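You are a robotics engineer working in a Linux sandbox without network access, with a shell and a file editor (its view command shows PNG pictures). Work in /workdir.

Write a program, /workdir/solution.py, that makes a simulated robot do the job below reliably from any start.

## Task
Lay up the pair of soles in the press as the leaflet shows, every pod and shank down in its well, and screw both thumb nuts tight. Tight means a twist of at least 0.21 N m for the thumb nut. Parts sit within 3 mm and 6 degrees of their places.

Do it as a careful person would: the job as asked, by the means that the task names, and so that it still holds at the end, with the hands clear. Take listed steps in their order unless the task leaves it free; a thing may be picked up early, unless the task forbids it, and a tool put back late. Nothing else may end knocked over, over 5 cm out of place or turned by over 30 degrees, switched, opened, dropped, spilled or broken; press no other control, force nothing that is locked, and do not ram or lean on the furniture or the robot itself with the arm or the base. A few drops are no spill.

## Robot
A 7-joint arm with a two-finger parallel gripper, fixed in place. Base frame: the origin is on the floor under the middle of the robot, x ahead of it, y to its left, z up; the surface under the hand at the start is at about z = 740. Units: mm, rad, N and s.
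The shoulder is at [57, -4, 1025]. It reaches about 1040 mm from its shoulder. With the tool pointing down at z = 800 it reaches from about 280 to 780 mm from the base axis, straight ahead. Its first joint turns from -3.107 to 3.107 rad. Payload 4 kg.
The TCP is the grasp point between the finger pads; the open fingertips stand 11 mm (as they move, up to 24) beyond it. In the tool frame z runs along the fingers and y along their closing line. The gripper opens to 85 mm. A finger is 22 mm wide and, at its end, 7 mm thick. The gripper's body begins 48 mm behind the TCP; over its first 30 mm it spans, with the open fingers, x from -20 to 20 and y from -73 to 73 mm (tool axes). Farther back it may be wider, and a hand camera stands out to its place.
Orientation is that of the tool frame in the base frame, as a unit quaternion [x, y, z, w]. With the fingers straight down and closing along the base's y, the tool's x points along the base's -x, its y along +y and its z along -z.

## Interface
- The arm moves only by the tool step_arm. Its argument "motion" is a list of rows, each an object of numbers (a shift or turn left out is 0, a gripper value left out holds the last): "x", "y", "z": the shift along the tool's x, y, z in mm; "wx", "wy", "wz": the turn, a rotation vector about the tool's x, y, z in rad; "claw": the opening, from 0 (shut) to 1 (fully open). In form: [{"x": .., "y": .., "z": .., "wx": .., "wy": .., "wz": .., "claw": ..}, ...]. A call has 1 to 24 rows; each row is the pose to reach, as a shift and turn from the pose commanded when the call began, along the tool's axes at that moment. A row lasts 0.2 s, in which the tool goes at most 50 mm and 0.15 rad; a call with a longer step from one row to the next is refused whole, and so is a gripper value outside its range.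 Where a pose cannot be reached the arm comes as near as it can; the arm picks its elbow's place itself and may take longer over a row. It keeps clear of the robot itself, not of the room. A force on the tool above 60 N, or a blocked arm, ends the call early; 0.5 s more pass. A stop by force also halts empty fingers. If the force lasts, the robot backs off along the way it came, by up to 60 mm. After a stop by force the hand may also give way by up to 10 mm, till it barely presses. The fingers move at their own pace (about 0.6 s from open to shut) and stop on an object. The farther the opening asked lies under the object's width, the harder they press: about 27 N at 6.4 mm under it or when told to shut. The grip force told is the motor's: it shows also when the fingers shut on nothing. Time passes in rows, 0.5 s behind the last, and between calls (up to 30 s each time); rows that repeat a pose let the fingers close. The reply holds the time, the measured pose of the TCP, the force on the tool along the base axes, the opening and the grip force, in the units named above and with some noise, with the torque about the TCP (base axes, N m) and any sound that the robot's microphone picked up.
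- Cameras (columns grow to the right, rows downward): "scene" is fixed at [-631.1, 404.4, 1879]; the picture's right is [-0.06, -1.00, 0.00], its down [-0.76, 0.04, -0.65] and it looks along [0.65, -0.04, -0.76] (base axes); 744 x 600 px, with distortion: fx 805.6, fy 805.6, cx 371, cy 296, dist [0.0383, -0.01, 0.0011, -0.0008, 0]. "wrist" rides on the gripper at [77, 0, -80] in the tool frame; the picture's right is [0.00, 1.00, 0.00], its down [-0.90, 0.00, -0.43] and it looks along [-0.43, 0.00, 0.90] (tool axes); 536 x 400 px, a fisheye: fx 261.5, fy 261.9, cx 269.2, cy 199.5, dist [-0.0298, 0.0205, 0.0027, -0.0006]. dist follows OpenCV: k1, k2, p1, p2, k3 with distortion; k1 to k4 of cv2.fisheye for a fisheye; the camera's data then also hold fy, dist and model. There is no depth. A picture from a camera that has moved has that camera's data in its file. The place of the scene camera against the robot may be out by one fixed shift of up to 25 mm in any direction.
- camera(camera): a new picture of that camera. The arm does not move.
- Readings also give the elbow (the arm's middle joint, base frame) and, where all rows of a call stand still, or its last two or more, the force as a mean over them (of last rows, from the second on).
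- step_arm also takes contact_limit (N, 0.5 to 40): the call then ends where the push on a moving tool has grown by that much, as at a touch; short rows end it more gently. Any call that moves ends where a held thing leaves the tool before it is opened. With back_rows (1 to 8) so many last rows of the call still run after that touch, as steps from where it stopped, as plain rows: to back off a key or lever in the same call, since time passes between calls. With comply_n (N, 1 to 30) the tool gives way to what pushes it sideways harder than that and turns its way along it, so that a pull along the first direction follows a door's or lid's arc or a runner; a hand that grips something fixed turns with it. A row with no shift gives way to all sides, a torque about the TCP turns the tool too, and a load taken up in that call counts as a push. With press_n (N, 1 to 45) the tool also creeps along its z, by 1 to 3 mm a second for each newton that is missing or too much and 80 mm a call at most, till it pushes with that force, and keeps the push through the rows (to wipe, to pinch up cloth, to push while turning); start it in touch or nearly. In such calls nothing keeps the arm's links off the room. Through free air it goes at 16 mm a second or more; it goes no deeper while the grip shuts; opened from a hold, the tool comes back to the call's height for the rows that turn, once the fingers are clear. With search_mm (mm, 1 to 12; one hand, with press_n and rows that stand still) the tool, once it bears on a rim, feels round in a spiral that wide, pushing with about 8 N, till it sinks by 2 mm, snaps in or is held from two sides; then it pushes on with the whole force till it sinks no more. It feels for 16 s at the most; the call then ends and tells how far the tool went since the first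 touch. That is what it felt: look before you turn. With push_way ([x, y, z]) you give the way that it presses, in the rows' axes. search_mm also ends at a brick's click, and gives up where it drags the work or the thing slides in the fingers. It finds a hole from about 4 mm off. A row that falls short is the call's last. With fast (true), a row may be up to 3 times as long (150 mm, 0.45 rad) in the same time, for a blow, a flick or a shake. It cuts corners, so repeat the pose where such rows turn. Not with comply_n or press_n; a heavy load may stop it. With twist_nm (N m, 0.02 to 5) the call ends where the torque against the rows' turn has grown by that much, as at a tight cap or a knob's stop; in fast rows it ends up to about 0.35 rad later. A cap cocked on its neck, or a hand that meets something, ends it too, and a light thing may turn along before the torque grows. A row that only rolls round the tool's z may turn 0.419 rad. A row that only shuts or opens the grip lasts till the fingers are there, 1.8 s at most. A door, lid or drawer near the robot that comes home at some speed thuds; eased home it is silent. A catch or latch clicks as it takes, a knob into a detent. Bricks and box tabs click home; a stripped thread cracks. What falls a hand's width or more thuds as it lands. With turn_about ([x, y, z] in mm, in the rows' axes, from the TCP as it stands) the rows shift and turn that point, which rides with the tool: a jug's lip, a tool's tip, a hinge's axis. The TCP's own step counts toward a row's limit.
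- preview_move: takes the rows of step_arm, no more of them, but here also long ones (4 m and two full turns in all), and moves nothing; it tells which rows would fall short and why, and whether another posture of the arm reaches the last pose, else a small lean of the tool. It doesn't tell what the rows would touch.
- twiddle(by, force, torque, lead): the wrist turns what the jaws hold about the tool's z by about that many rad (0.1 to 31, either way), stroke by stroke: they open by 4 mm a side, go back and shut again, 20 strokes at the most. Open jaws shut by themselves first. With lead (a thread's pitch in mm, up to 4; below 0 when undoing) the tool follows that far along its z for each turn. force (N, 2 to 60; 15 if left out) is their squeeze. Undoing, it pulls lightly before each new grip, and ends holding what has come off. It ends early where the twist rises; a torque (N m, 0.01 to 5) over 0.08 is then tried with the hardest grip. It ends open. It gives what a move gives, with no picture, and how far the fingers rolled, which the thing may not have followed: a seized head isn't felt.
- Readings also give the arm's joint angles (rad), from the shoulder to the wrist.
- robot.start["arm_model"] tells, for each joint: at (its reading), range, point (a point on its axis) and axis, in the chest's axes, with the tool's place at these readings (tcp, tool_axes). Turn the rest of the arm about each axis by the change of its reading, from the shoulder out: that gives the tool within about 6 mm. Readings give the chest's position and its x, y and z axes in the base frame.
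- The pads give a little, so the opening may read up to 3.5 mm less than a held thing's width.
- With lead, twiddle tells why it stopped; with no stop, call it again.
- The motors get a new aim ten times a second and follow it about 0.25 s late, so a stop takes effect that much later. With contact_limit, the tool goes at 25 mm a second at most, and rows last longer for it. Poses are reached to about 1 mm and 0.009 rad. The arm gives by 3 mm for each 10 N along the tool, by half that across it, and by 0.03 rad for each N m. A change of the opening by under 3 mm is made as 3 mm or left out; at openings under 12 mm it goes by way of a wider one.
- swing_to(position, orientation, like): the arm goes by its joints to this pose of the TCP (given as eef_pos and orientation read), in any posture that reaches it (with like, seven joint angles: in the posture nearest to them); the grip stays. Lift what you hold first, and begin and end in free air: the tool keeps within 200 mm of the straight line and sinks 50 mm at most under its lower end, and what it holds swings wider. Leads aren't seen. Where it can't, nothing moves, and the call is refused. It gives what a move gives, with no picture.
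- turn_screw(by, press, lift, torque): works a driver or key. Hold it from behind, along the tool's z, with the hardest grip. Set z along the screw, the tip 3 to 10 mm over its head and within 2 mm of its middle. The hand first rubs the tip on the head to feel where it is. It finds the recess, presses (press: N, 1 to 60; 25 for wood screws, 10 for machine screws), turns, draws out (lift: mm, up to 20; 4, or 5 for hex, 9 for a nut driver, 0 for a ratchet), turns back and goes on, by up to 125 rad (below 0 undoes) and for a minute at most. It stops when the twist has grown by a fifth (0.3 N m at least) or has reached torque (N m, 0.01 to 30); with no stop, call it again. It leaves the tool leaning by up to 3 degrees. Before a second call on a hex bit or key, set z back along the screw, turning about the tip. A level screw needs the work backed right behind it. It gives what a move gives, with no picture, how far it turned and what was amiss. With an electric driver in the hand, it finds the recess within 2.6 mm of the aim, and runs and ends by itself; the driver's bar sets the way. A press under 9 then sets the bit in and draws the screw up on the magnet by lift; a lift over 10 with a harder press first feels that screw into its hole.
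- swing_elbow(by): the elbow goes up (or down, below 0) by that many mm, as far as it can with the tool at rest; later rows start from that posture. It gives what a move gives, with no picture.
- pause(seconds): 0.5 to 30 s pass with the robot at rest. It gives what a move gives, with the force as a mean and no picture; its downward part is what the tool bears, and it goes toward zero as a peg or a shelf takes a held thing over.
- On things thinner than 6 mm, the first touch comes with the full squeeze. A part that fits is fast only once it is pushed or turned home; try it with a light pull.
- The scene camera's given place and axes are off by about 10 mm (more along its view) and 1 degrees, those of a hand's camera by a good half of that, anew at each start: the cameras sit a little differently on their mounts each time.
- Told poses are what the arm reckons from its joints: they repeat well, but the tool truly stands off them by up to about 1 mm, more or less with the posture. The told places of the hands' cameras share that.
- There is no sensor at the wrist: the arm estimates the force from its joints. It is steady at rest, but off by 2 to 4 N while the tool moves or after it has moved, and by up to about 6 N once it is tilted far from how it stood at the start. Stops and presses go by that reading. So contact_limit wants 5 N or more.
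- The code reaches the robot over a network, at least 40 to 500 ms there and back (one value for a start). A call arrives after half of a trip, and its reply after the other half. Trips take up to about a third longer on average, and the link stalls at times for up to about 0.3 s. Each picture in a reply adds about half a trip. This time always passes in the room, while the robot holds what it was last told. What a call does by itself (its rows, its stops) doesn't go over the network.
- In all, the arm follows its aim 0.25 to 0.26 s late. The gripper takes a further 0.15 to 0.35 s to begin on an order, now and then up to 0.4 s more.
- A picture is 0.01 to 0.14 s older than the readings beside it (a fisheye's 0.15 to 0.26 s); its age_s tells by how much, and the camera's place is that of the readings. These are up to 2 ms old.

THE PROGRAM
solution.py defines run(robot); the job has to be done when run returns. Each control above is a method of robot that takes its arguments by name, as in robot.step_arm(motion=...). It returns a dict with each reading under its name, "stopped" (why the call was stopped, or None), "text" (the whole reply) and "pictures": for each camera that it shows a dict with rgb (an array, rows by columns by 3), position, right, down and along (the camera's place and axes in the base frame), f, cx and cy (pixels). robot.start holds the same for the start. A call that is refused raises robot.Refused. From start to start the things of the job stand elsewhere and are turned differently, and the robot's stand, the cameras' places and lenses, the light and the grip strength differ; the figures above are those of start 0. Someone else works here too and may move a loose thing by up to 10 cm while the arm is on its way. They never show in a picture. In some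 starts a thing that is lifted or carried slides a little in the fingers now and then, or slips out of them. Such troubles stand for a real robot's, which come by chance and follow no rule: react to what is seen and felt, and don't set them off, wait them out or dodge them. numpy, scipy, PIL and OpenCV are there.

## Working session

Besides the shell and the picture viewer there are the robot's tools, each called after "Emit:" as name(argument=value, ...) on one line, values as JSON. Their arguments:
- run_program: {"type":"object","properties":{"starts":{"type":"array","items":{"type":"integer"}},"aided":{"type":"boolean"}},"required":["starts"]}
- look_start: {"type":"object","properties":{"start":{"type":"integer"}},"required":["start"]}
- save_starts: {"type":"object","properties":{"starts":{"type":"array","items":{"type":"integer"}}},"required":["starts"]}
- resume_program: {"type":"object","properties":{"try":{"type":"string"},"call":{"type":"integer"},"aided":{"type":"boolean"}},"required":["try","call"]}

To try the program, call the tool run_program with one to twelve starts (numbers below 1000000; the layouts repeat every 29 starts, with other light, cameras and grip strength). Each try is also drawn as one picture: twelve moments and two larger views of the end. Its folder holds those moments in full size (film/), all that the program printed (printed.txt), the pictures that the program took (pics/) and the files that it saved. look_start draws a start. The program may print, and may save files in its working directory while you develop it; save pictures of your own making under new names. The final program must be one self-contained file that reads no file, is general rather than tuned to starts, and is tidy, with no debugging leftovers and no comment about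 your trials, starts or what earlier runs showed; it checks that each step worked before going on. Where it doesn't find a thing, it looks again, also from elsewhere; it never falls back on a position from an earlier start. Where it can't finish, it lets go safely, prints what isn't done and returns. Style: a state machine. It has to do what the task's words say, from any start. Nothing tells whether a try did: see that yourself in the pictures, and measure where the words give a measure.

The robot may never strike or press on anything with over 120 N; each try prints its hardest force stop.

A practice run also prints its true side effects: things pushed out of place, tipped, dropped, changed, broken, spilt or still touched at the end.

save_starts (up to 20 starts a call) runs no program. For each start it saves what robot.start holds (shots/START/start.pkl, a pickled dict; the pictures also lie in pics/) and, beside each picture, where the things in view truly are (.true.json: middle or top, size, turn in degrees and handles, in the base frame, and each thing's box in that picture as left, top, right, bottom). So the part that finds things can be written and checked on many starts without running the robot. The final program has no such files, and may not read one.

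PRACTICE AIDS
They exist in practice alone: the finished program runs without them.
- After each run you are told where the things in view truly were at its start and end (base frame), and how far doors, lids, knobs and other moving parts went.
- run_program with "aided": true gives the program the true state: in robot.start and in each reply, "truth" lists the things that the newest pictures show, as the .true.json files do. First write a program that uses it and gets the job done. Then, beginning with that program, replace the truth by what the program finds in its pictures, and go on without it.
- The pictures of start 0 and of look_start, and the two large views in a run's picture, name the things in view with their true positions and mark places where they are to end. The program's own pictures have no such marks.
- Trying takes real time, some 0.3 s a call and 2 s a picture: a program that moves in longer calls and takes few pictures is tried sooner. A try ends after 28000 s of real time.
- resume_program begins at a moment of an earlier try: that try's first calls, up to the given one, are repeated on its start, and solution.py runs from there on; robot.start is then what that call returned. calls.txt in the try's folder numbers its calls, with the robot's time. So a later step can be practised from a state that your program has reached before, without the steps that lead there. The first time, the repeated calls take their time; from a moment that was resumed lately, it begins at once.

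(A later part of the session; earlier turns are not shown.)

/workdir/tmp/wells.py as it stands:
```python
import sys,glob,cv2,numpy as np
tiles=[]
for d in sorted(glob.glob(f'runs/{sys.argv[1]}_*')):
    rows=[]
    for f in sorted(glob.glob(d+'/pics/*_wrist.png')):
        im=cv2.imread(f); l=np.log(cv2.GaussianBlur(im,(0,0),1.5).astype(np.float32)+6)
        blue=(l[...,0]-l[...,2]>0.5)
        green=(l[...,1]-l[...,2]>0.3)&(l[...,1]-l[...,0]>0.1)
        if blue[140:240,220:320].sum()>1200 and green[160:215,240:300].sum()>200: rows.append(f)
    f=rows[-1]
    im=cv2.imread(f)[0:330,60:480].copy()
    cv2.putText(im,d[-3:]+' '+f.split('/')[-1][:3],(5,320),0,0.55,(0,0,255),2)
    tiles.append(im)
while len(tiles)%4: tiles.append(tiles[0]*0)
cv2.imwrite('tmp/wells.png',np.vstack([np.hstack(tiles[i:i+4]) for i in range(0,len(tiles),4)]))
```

Emit:
run_program(starts=[189,190,191,192,193,194,195,196,197,198,199,200], aided=false)

```text
start 189: the program ran to its end; ended at 1286 s after 465 calls; force stops 0; side effects: none; picture: runs/051_start189/film.png
truly, at the start (base frame, mm): left outsole middle [235.0, 513.0, 744.0], turned -38.0 degrees; left midsole middle [623.0, 166.0, 748.0], turned -45.0 degrees; left press board middle [46.0, 738.0, 752.0], turned -134.0 degrees; yellow heel pod middle [22.0, 645.0, 745.0], turned -35.0 degrees; red ball pod middle [133.0, 387.0, 745.0], turned -151.0 degrees; green small pod middle [-52.0, 611.0, 745.0], turned 63.0 degrees; green small pod middle [-89.0, 579.0, 745.0], turned -110.0 degrees; white arch shank middle [15.0, 437.0, 745.0], turned 41.0 degrees; right outsole middle [567.0, 253.0, 744.0], turned -42.0 degrees; right midsole middle [116.0, 552.0, 748.0], turned -45.0 degrees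; right press board middle [779.0, 62.0, 752.0], turned 22.0 degrees; yellow heel pod middle [402.0, 109.0, 745.0], turned 89.0 degrees; red ball pod middle [256.0, 333.0, 745.0], turned -128.0 degrees; green small pod middle [416.0, 185.0, 745.0], turned 10.0 degrees; green small pod middle [580.0, -100.0, 745.0], turned -158.0 degrees; white arch shank middle [569.0, -7.0, 745.0], turned 162.0 degrees
truly, at the end (base frame, mm): left outsole middle [356.0, 428.0, 756.0], turned -45.0 degrees; left midsole middle [356.0, 428.0, 768.0], turned -45.0 degrees; left press board middle [355.0, 427.0, 789.0], turned -44.0 degrees; right outsole middle [434.0, 350.0, 756.0], turned -45.0 degrees; right midsole middle [434.0, 350.0, 768.0], turned -45.0 degrees; right press board middle [434.0, 350.0, 789.0], turned -45.0 degrees; red clamp bar middle [388.0, 383.0, 807.0], turned -45.0 degrees; thumb nut middle [305.0, 467.0, 819.0], turned -110.0 degrees; thumb nut middle [474.0, 299.0, 819.0], turned 159.0 degrees; leaflet middle [585.0, 599.0, 873.0], turned -55.0 degrees
Setback with the outsole (left): stopped in row 10: the held thing left the tool; the commanded pose is now the measured one.
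Setback with the red ball pod (left): the part is not under the hand.
Setback with the press board (right): stopped in row 9: the held thing left the tool; the commanded pose is now the measured one.
Done: the soles are laid up and both nuts are tight.

start 190: the program ran to its end; ended at 1178 s after 399 calls; force stops 0; side effects: none; picture: runs/051_start190/film.png
truly, at the start (base frame, mm): left outsole middle [610.0, 201.0, 744.0], turned -88.0 degrees; left midsole middle [605.0, -323.0, 748.0], turned -92.0 degrees; left press board middle [673.0, 469.0, 752.0], turned -61.0 degrees; yellow heel pod middle [513.0, 298.0, 745.0], turned 5.0 degrees; red ball pod middle [488.0, 532.0, 745.0], turned 49.0 degrees; green small pod middle [460.0, 410.0, 745.0], turned 171.0 degrees; green small pod middle [436.0, 347.0, 745.0], turned -142.0 degrees; white arch shank middle [426.0, 285.0, 745.0], turned -30.0 degrees; right outsole middle [605.0, -214.0, 744.0], turned -94.0 degrees; right midsole middle [771.0, 305.0, 748.0], turned 86.0 degrees; right press board middle [746.0, -483.0, 752.0], turned -123.0 degrees; yellow heel pod middle [450.0, -283.0, 745.0], turned 71.0 degrees; red ball pod middle [464.0, -434.0, 745.0], turned -64.0 degrees; green small pod middle [414.0, -177.0, 745.0], turned 92.0 degrees; green small pod middle [371.0, -292.0, 745.0], turned -127.0 degrees; white arch shank middle [505.0, -501.0, 745.0], turned -179.0 degrees
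truly, at the end (base frame, mm): left outsole middle [604.0, 50.0, 756.0], turned -90.0 degrees; left midsole middle [605.0, 51.0, 768.0], turned -90.0 degrees; left press board middle [604.0, 50.0, 789.0], turned -90.0 degrees; right outsole middle [604.0, -60.0, 756.0], turned -90.0 degrees; right midsole middle [604.0, -60.0, 768.0], turned -90.0 degrees; right press board middle [604.0, -59.0, 789.0], turned -90.0 degrees; red clamp bar middle [597.0, -4.0, 807.0], turned 90.0 degrees; thumb nut middle [596.0, 114.0, 819.0], turned -168.0 degrees; thumb nut middle [596.0, -124.0, 819.0], turned 101.0 degrees; leaflet middle [887.0, -31.0, 873.0], turned -87.0 degrees
Done: the soles are laid up and both nuts are tight.

start 191: the program ran to its end; ended at 1247 s after 400 calls; force stops 0; side effects: none; picture: runs/051_start191/film.png
truly, at the start (base frame, mm): left outsole middle [306.0, 595.0, 744.0], turned -42.0 degrees; left midsole middle [625.0, 167.0, 748.0], turned -46.0 degrees; left press board middle [85.0, 767.0, 752.0], turned 111.0 degrees; yellow heel pod middle [133.0, 432.0, 745.0], turned -142.0 degrees; red ball pod middle [163.0, 296.0, 745.0], turned -58.0 degrees; green small pod middle [5.0, 477.0, 745.0], turned -100.0 degrees; green small pod middle [183.0, 368.0, 745.0], turned -30.0 degrees; white arch shank middle [-30.0, 667.0, 745.0], turned -129.0 degrees; right outsole middle [533.0, 222.0, 744.0], turned -49.0 degrees; right midsole middle [140.0, 605.0, 748.0], turned -55.0 degrees; right press board middle [701.0, 91.0, 752.0], turned -46.0 degrees; yellow heel pod middle [462.0, 78.0, 745.0], turned 143.0 degrees; red ball pod middle [556.0, 30.0, 745.0], turned 57.0 degrees; green small pod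 middle [676.0, -52.0, 745.0], turned 98.0 degrees; green small pod middle [405.0, 106.0, 745.0], turned -73.0 degrees; white arch shank middle [870.0, 125.0, 745.0], turned -91.0 degrees
truly, at the end (base frame, mm): left outsole middle [356.0, 428.0, 756.0], turned -45.0 degrees; left midsole middle [356.0, 429.0, 768.0], turned -45.0 degrees; left press board middle [356.0, 428.0, 789.0], turned -45.0 degrees; right outsole middle [434.0, 350.0, 756.0], turned -45.0 degrees; right midsole middle [434.0, 350.0, 768.0], turned -45.0 degrees; right press board middle [435.0, 350.0, 789.0], turned -45.0 degrees; red clamp bar middle [389.0, 383.0, 807.0], turned 135.0 degrees; thumb nut middle [305.0, 467.0, 819.0], turned -65.0 degrees; thumb nut middle [474.0, 298.0, 819.0], turned -135.0 degrees; leaflet middle [572.0, 660.0, 873.0], turned -48.0 degrees
Setback with the red ball pod (right): stopped in row 14: the held thing left the tool; the commanded pose is now the measured one.
Done: the soles are laid up and both nuts are tight.

start 192: the program ran to its end; ended at 1121 s after 419 calls; force stops 0; side effects: none; picture: runs/051_start192/film.png
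truly, at the start (base frame, mm): left outsole middle [587.0, 356.0, 744.0], turned -84.0 degrees; left midsole middle [595.0, -180.0, 748.0], turned -93.0 degrees; left press board middle [560.0, 572.0, 752.0], turned -89.0 degrees; yellow heel pod middle [570.0, 716.0, 745.0], turned -139.0 degrees; red ball pod middle [328.0, 601.0, 745.0], turned -107.0 degrees; green small pod middle [492.0, 652.0, 745.0], turned -47.0 degrees; green small pod middle [429.0, 657.0, 745.0], turned 46.0 degrees; white arch shank middle [375.0, 531.0, 745.0], turned -110.0 degrees; right outsole middle [587.0, -56.0, 744.0], turned -101.0 degrees; right midsole middle [575.0, 476.0, 748.0], turned -90.0 degrees; right press board middle [560.0, -282.0, 752.0], turned -91.0 degrees; yellow heel pod middle [410.0, -314.0, 745.0], turned 142.0 degrees; red ball pod middle [587.0, -401.0, 745.0], turned 123.0 degrees; green small pod middle [416.0, 15.0, 745.0], turned -102.0 degrees; green small pod middle [436.0, -396.0, 745.0], turned 104.0 degrees; white arch shank middle [371.0, -99.0, 745.0], turned 48.0 degrees
truly, at the end (base frame, mm): left outsole middle [555.0, 200.0, 756.0], turned -90.0 degrees; left midsole middle [555.0, 201.0, 768.0], turned -90.0 degrees; left press board middle [555.0, 200.0, 789.0], turned -89.0 degrees; right outsole middle [555.0, 90.0, 756.0], turned -90.0 degrees; right midsole middle [554.0, 90.0, 768.0], turned -90.0 degrees; right press board middle [554.0, 90.0, 789.0], turned -90.0 degrees; red clamp bar middle [546.0, 145.0, 807.0], turned -90.0 degrees; thumb nut middle [546.0, 264.0, 819.0], turned 12.0 degrees; thumb nut middle [546.0, 26.0, 819.0], turned 72.0 degrees; leaflet middle [865.0, 68.0, 873.0], turned -89.0 degrees
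Setback with the outsole (left): the part is not under the hand.
Done: the soles are laid up and both nuts are tight.

start 193: the program ran to its end; ended at 1152 s after 395 calls; force stops 0; side effects: none; picture: runs/051_start193/film.png
truly, at the start (base frame, mm): left outsole middle [560.0, 257.0, 744.0], turned -89.0 degrees; left midsole middle [560.0, -274.0, 748.0], turned -91.0 degrees; left press board middle [699.0, 539.0, 752.0], turned 123.0 degrees; yellow heel pod middle [346.0, 282.0, 745.0], turned -84.0 degrees; red ball pod middle [453.0, 545.0, 745.0], turned -55.0 degrees; green small pod middle [422.0, 214.0, 745.0], turned -111.0 degrees; green small pod middle [403.0, 284.0, 745.0], turned -145.0 degrees; white arch shank middle [397.0, 439.0, 745.0], turned 0.0 degrees; right outsole middle [547.0, -165.0, 744.0], turned -97.0 degrees; right midsole middle [557.0, 384.0, 748.0], turned -88.0 degrees; right press board middle [510.0, -453.0, 752.0], turned 47.0 degrees; yellow heel pod middle [339.0, -184.0, 745.0], turned -83.0 degrees; red ball pod middle [350.0, -273.0, 745.0], turned -165.0 degrees; green small pod middle [336.0, -377.0, 745.0], turned 140.0 degrees; green small pod middle [416.0, -279.0, 745.0], turned 127.0 degrees; white arch shank middle [404.0, -193.0, 745.0], turned -6.0 degrees
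truly, at the end (base frame, mm): left outsole middle [554.0, 100.0, 756.0], turned -90.0 degrees; left midsole middle [553.0, 101.0, 768.0], turned -90.0 degrees; left press board middle [554.0, 101.0, 789.0], turned -90.0 degrees; right outsole middle [554.0, -9.0, 756.0], turned -90.0 degrees; right midsole middle [554.0, -9.0, 768.0], turned -90.0 degrees; right press board middle [554.0, -10.0, 789.0], turned -90.0 degrees; red clamp bar middle [546.0, 44.0, 807.0], turned -90.0 degrees; thumb nut middle [546.0, 164.0, 819.0], turned -145.0 degrees; thumb nut middle [546.0, -74.0, 819.0], turned -98.0 degrees; leaflet middle [819.0, -34.0, 873.0], turned -83.0 degrees
Setback with the press board (left): stopped in row 9: the held thing left the tool; the commanded pose is now the measured one.
Done: the soles are laid up and both nuts are tight.

start 194: the program ran to its end; ended at 1293 s after 438 calls; force stops 0; side effects: none; picture: runs/051_start194/film.png
truly, at the start (base frame, mm): left outsole middle [621.0, 300.0, 744.0], turned -84.0 degrees; left midsole middle [492.0, -239.0, 748.0], turned -98.0 degrees; left press board middle [610.0, 522.0, 752.0], turned -89.0 degrees; yellow heel pod middle [400.0, 477.0, 745.0], turned 151.0 degrees; red ball pod middle [418.0, 545.0, 745.0], turned 129.0 degrees; green small pod middle [446.0, 607.0, 745.0], turned -128.0 degrees; green small pod middle [540.0, 640.0, 745.0], turned 37.0 degrees; white arch shank middle [396.0, 389.0, 745.0], turned -113.0 degrees; right outsole middle [653.0, -115.0, 744.0], turned -93.0 degrees; right midsole middle [594.0, 410.0, 748.0], turned -89.0 degrees; right press board middle [719.0, -361.0, 752.0], turned 94.0 degrees; yellow heel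 pod middle [357.0, 34.0, 745.0], turned 91.0 degrees; red ball pod middle [448.0, -393.0, 745.0], turned -161.0 degrees; green small pod middle [410.0, -341.0, 745.0], turned -31.0 degrees; green small pod middle [539.0, -319.0, 745.0], turned -94.0 degrees; white arch shank middle [457.0, -135.0, 745.0], turned -86.0 degrees
truly, at the end (base frame, mm): left outsole middle [605.0, 150.0, 756.0], turned -90.0 degrees; left midsole middle [604.0, 150.0, 768.0], turned -90.0 degrees; left press board middle [605.0, 150.0, 789.0], turned -90.0 degrees; right outsole middle [605.0, 40.0, 756.0], turned -90.0 degrees; right midsole middle [605.0, 40.0, 768.0], turned -90.0 degrees; right press board middle [605.0, 39.0, 789.0], turned -90.0 degrees; red clamp bar middle [596.0, 96.0, 807.0], turned -90.0 degrees; thumb nut middle [596.0, 214.0, 819.0], turned -38.0 degrees; thumb nut middle [596.0, -24.0, 819.0], turned -143.0 degrees; leaflet middle [894.0, 107.0, 873.0], turned -89.0 degrees
Setback with the press board (left): stopped in row 10: the held thing left the tool; the commanded pose is now the measured one.
Setback with the press board (left): stopped in row 11: the held thing left the tool; the commanded pose is now the measured one.
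Done: the soles are laid up and both nuts are tight.

start 195: the program ran to its end; ended at 1243 s after 436 calls; force stops 0; side effects: none; picture: runs/051_start195/film.png
truly, at the start (base frame, mm): left outsole middle [474.0, 338.0, 744.0], turned -105.0 degrees; left midsole middle [473.0, -174.0, 748.0], turned -91.0 degrees; left press board middle [546.0, 637.0, 752.0], turned -3.0 degrees; yellow heel pod middle [272.0, 423.0, 745.0], turned -146.0 degrees; red ball pod middle [441.0, 553.0, 745.0], turned -47.0 degrees; green small pod middle [347.0, 615.0, 745.0], turned -121.0 degrees; green small pod middle [354.0, 570.0, 745.0], turned -158.0 degrees; white arch shank middle [345.0, 471.0, 745.0], turned -68.0 degrees; right outsole middle [534.0, -67.0, 744.0], turned -86.0 degrees; right midsole middle [523.0, 470.0, 748.0], turned -91.0 degrees; right press board middle [547.0, -347.0, 752.0], turned 169.0 degrees; yellow heel pod middle [317.0, -151.0, 745.0], turned -105.0 degrees; red ball pod middle [359.0, -313.0, 745.0], turned 59.0 degrees; green small pod middle [385.0, -381.0, 745.0], turned 179.0 degrees; green small pod middle [399.0, -253.0, 745.0], turned -130.0 degrees; white arch shank middle [291.0, -382.0, 745.0], turned -18.0 degrees
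truly, at the end (base frame, mm): left outsole middle [505.0, 199.0, 756.0], turned -90.0 degrees; left midsole middle [505.0, 200.0, 768.0], turned -90.0 degrees; left press board middle [505.0, 201.0, 789.0], turned -90.0 degrees; right outsole middle [504.0, 90.0, 756.0], turned -90.0 degrees; right midsole middle [504.0, 89.0, 768.0], turned -90.0 degrees; right press board middle [505.0, 90.0, 789.0], turned -90.0 degrees; red clamp bar middle [496.0, 144.0, 807.0], turned -90.0 degrees; thumb nut middle [496.0, 26.0, 819.0], turned -133.0 degrees; thumb nut middle [496.0, 264.0, 819.0], turned 36.0 degrees; leaflet middle [792.0, 112.0, 873.0], turned -79.0 degrees
Setback with the outsole (left): stopped in row 16: the held thing left the tool; the commanded pose is now the measured one.
Setback with the shank (left): the part is not under the hand.
Setback with the shank (right): stopped in row 9: the held thing left the tool; the commanded pose is now the measured one.
Setback with the press board (left): stopped in row 6: the held thing left the tool; the commanded pose is now the measured one.
Done: the soles are laid up and both nuts are tight.

start 196: the program ran to its end; ended at 1159 s after 397 calls; force stops 0; side effects: none; picture: runs/051_start196/film.png
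truly, at the start (base frame, mm): left outsole middle [512.0, 243.0, 744.0], turned 86.0 degrees; left midsole middle [592.0, -263.0, 748.0], turned -87.0 degrees; left press board middle [578.0, 496.0, 752.0], turned -93.0 degrees; yellow heel pod middle [351.0, 233.0, 745.0], turned 168.0 degrees; red ball pod middle [503.0, 574.0, 745.0], turned 93.0 degrees; green small pod middle [381.0, 491.0, 745.0], turned 167.0 degrees; green small pod middle [350.0, 580.0, 745.0], turned 81.0 degrees; white arch shank middle [395.0, 394.0, 745.0], turned -19.0 degrees; right outsole middle [528.0, -159.0, 744.0], turned -92.0 degrees; right midsole middle [559.0, 361.0, 748.0], turned -90.0 degrees; right press board middle [572.0, -445.0, 752.0], turned 8.0 degrees; yellow heel pod middle [369.0, -331.0, 745.0], turned -171.0 degrees; red ball pod middle [344.0, -420.0, 745.0], turned 25.0 degrees; green small pod middle [341.0, -276.0, 745.0], turned -94.0 degrees; green small pod middle [434.0, -325.0, 745.0], turned -37.0 degrees; white arch shank middle [423.0, -438.0, 745.0], turned 140.0 degrees
truly, at the end (base frame, mm): left outsole middle [504.0, 100.0, 756.0], turned -90.0 degrees; left midsole middle [505.0, 101.0, 768.0], turned -90.0 degrees; left press board middle [505.0, 100.0, 789.0], turned -90.0 degrees; right outsole middle [503.0, -10.0, 756.0], turned -90.0 degrees; right midsole middle [503.0, -11.0, 768.0], turned -90.0 degrees; right press board middle [504.0, -10.0, 789.0], turned -90.0 degrees; red clamp bar middle [496.0, 44.0, 807.0], turned 90.0 degrees; thumb nut middle [496.0, 164.0, 819.0], turned 148.0 degrees; thumb nut middle [496.0, -74.0, 819.0], turned -157.0 degrees; leaflet middle [790.0, 37.0, 873.0], turned -91.0 degrees
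Setback with the green small pod (left): stopped in row 12: the held thing left the tool; the commanded pose is now the measured one.
Done: the soles are laid up and both nuts are tight.

start 197: the program ran to its end; ended at 1168 s after 433 calls; force stops 0; side effects: none; picture: runs/051_start197/film.png
truly, at the start (base frame, mm): left outsole middle [566.0, 301.0, 744.0], turned -95.0 degrees; left midsole middle [581.0, -216.0, 748.0], turned -92.0 degrees; left press board middle [610.0, 526.0, 752.0], turned -89.0 degrees; yellow heel pod middle [363.0, 450.0, 745.0], turned -34.0 degrees; red ball pod middle [440.0, 543.0, 745.0], turned -116.0 degrees; green small pod middle [493.0, 634.0, 745.0], turned 173.0 degrees; green small pod middle [402.0, 384.0, 745.0], turned -119.0 degrees; white arch shank middle [417.0, 158.0, 745.0], turned 172.0 degrees; right outsole middle [531.0, -109.0, 744.0], turned -96.0 degrees; right midsole middle [541.0, 414.0, 748.0], turned -86.0 degrees; right press board middle [669.0, -355.0, 752.0], turned -75.0 degrees; yellow heel pod middle [479.0, -303.0, 745.0], turned 7.0 degrees; red ball pod middle [331.0, -197.0, 745.0], turned 86.0 degrees; green small pod middle [382.0, -119.0, 745.0], turned -134.0 degrees; green small pod middle [507.0, -429.0, 745.0], turned -138.0 degrees; white arch shank middle [395.0, -285.0, 745.0], turned 155.0 degrees
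truly, at the end (base frame, mm): left outsole middle [554.0, 149.0, 756.0], turned -90.0 degrees; left midsole middle [553.0, 149.0, 768.0], turned -90.0 degrees; left press board middle [554.0, 150.0, 789.0], turned -90.0 degrees; right outsole middle [554.0, 40.0, 756.0], turned -90.0 degrees; right midsole middle [553.0, 40.0, 768.0], turned -90.0 degrees; right press board middle [553.0, 39.0, 789.0], turned -90.0 degrees; red clamp bar middle [545.0, 95.0, 807.0], turned 90.0 degrees; thumb nut middle [546.0, -24.0, 819.0], turned 44.0 degrees; thumb nut middle [546.0, 214.0, 819.0], turned 102.0 degrees; leaflet middle [829.0, 189.0, 873.0], turned -90.0 degrees
Setback with the outsole (left): the part is not under the hand.
Done: the soles are laid up and both nuts are tight.

start 198: the program ran to its end; ended at 1164 s after 392 calls; force stops 0; side effects: none; picture: runs/051_start198/film.png
truly, at the start (base frame, mm): left outsole middle [563.0, 205.0, 744.0], turned -83.0 degrees; left midsole middle [560.0, -324.0, 748.0], turned -91.0 degrees; left press board middle [550.0, 413.0, 752.0], turned -89.0 degrees; yellow heel pod middle [339.0, 304.0, 745.0], turned -16.0 degrees; red ball pod middle [354.0, 376.0, 745.0], turned -24.0 degrees; green small pod middle [378.0, 482.0, 745.0], turned -46.0 degrees; green small pod middle [458.0, 507.0, 745.0], turned -154.0 degrees; white arch shank middle [513.0, 508.0, 745.0], turned -21.0 degrees; right outsole middle [562.0, -209.0, 744.0], turned -95.0 degrees; right midsole middle [560.0, 314.0, 748.0], turned -89.0 degrees; right press board middle [589.0, -493.0, 752.0], turned 148.0 degrees; yellow heel pod middle [401.0, -322.0, 745.0], turned -111.0 degrees; red ball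 pod middle [444.0, -400.0, 745.0], turned 176.0 degrees; green small pod middle [374.0, -190.0, 745.0], turned 56.0 degrees; green small pod middle [361.0, -531.0, 745.0], turned 82.0 degrees; white arch shank middle [376.0, -394.0, 745.0], turned 179.0 degrees
truly, at the end (base frame, mm): left outsole middle [555.0, 50.0, 756.0], turned -90.0 degrees; left midsole middle [555.0, 51.0, 768.0], turned -90.0 degrees; left press board middle [554.0, 50.0, 789.0], turned -90.0 degrees; right outsole middle [555.0, -60.0, 756.0], turned -89.0 degrees; right midsole middle [555.0, -60.0, 768.0], turned -90.0 degrees; right press board middle [554.0, -60.0, 789.0], turned -90.0 degrees; red clamp bar middle [546.0, -4.0, 807.0], turned -90.0 degrees; thumb nut middle [546.0, 114.0, 819.0], turned 60.0 degrees; thumb nut middle [546.0, -124.0, 819.0], turned 77.0 degrees; leaflet middle [868.0, -74.0, 873.0], turned -90.0 degrees
Done: the soles are laid up and both nuts are tight.

start 199: the program ran to its end; ended at 1091 s after 383 calls; force stops 0; side effects: none; picture: runs/051_start199/film.png
truly, at the start (base frame, mm): left outsole middle [573.0, 312.0, 744.0], turned -93.0 degrees; left midsole middle [493.0, -220.0, 748.0], turned -90.0 degrees; left press board middle [403.0, 591.0, 752.0], turned 174.0 degrees; yellow heel pod middle [336.0, 328.0, 745.0], turned -88.0 degrees; red ball pod middle [311.0, 596.0, 745.0], turned 158.0 degrees; green small pod middle [269.0, 93.0, 745.0], turned 169.0 degrees; green small pod middle [299.0, 470.0, 745.0], turned -33.0 degrees; white arch shank middle [407.0, 260.0, 745.0], turned -30.0 degrees; right outsole middle [626.0, -108.0, 744.0], turned -83.0 degrees; right midsole middle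 [520.0, 417.0, 748.0], turned -92.0 degrees; right press board middle [515.0, -348.0, 752.0], turned 96.0 degrees; yellow heel pod middle [380.0, -445.0, 745.0], turned -103.0 degrees; red ball pod middle [396.0, -115.0, 745.0], turned 55.0 degrees; green small pod middle [361.0, 64.0, 745.0], turned 94.0 degrees; green small pod middle [267.0, -341.0, 745.0], turned 174.0 degrees; white arch shank middle [333.0, -323.0, 745.0], turned -61.0 degrees
truly, at the end (base frame, mm): left outsole middle [504.0, 150.0, 756.0], turned -90.0 degrees; left midsole middle [505.0, 151.0, 768.0], turned -90.0 degrees; left press board middle [505.0, 151.0, 789.0], turned -90.0 degrees; right outsole middle [504.0, 41.0, 756.0], turned -90.0 degrees; right midsole middle [505.0, 41.0, 768.0], turned -90.0 degrees; right press board middle [505.0, 41.0, 789.0], turned -90.0 degrees; red clamp bar middle [495.0, 95.0, 807.0], turned -90.0 degrees; thumb nut middle [496.0, 214.0, 819.0], turned 84.0 degrees; thumb nut middle [496.0, -24.0, 819.0], turned -173.0 degrees; leaflet middle [824.0, 209.0, 873.0], turned -88.0 degrees
Done: the soles are laid up and both nuts are tight.

start 200: the program ran to its end; ended at 1121 s after 412 calls; force stops 0; side effects: none; picture: runs/051_start200/film.png
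truly, at the start (base frame, mm): left outsole middle [274.0, 495.0, 744.0], turned 139.0 degrees; left midsole middle [673.0, 164.0, 748.0], turned -39.0 degrees; left press board middle [130.0, 717.0, 752.0], turned 169.0 degrees; yellow heel pod middle [150.0, 397.0, 745.0], turned 142.0 degrees; red ball pod middle [79.0, 548.0, 745.0], turned -133.0 degrees; green small pod middle [125.0, 464.0, 745.0], turned 120.0 degrees; green small pod middle [212.0, 302.0, 745.0], turned 28.0 degrees; white arch shank middle [61.0, 465.0, 745.0], turned 61.0 degrees; right outsole middle [575.0, 222.0, 744.0], turned -48.0 degrees; right midsole middle [231.0, 599.0, 748.0], turned -46.0 degrees; right press board middle [762.0, -6.0, 752.0], turned -172.0 degrees; yellow heel pod middle [471.0, 40.0, 745.0], turned -58.0 degrees; red ball pod middle [639.0, -136.0, 745.0], turned 14.0 degrees; green small pod middle [438.0, 150.0, 745.0], turned 50.0 degrees; green small pod middle [500.0, -12.0, 745.0], turned -112.0 degrees; white arch shank middle [592.0, -24.0, 745.0], turned -137.0 degrees
truly, at the end (base frame, mm): left outsole middle [392.0, 393.0, 756.0], turned -45.0 degrees; left midsole middle [391.0, 393.0, 768.0], turned -45.0 degrees; left press board middle [392.0, 391.0, 789.0], turned -45.0 degrees; right outsole middle [470.0, 315.0, 756.0], turned -45.0 degrees; right midsole middle [470.0, 315.0, 768.0], turned -45.0 degrees; right press board middle [470.0, 315.0, 789.0], turned -45.0 degrees; red clamp bar middle [424.0, 347.0, 807.0], turned -45.0 degrees; thumb nut middle [341.0, 431.0, 819.0], turned 105.0 degrees; thumb nut middle [509.0, 263.0, 819.0], turned -41.0 degrees; leaflet middle [737.0, 476.0, 873.0], turned -49.0 degrees
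Setback with the shank (left): stopped in row 15: the held thing left the tool; the commanded pose is now the measured one.
Setback with the shank (right): the fingers did not shut on the part as planned.
Done: the soles are laid up and both nuts are tight.
```

```bash
cd /workdir; cp solution.py final_v4.py; rm -rf src_v4; cp -r src src_v4; python tmp/wells.py 051; cp tmp/wells.png tmp/wells051.png
```

```text
(no output)
```

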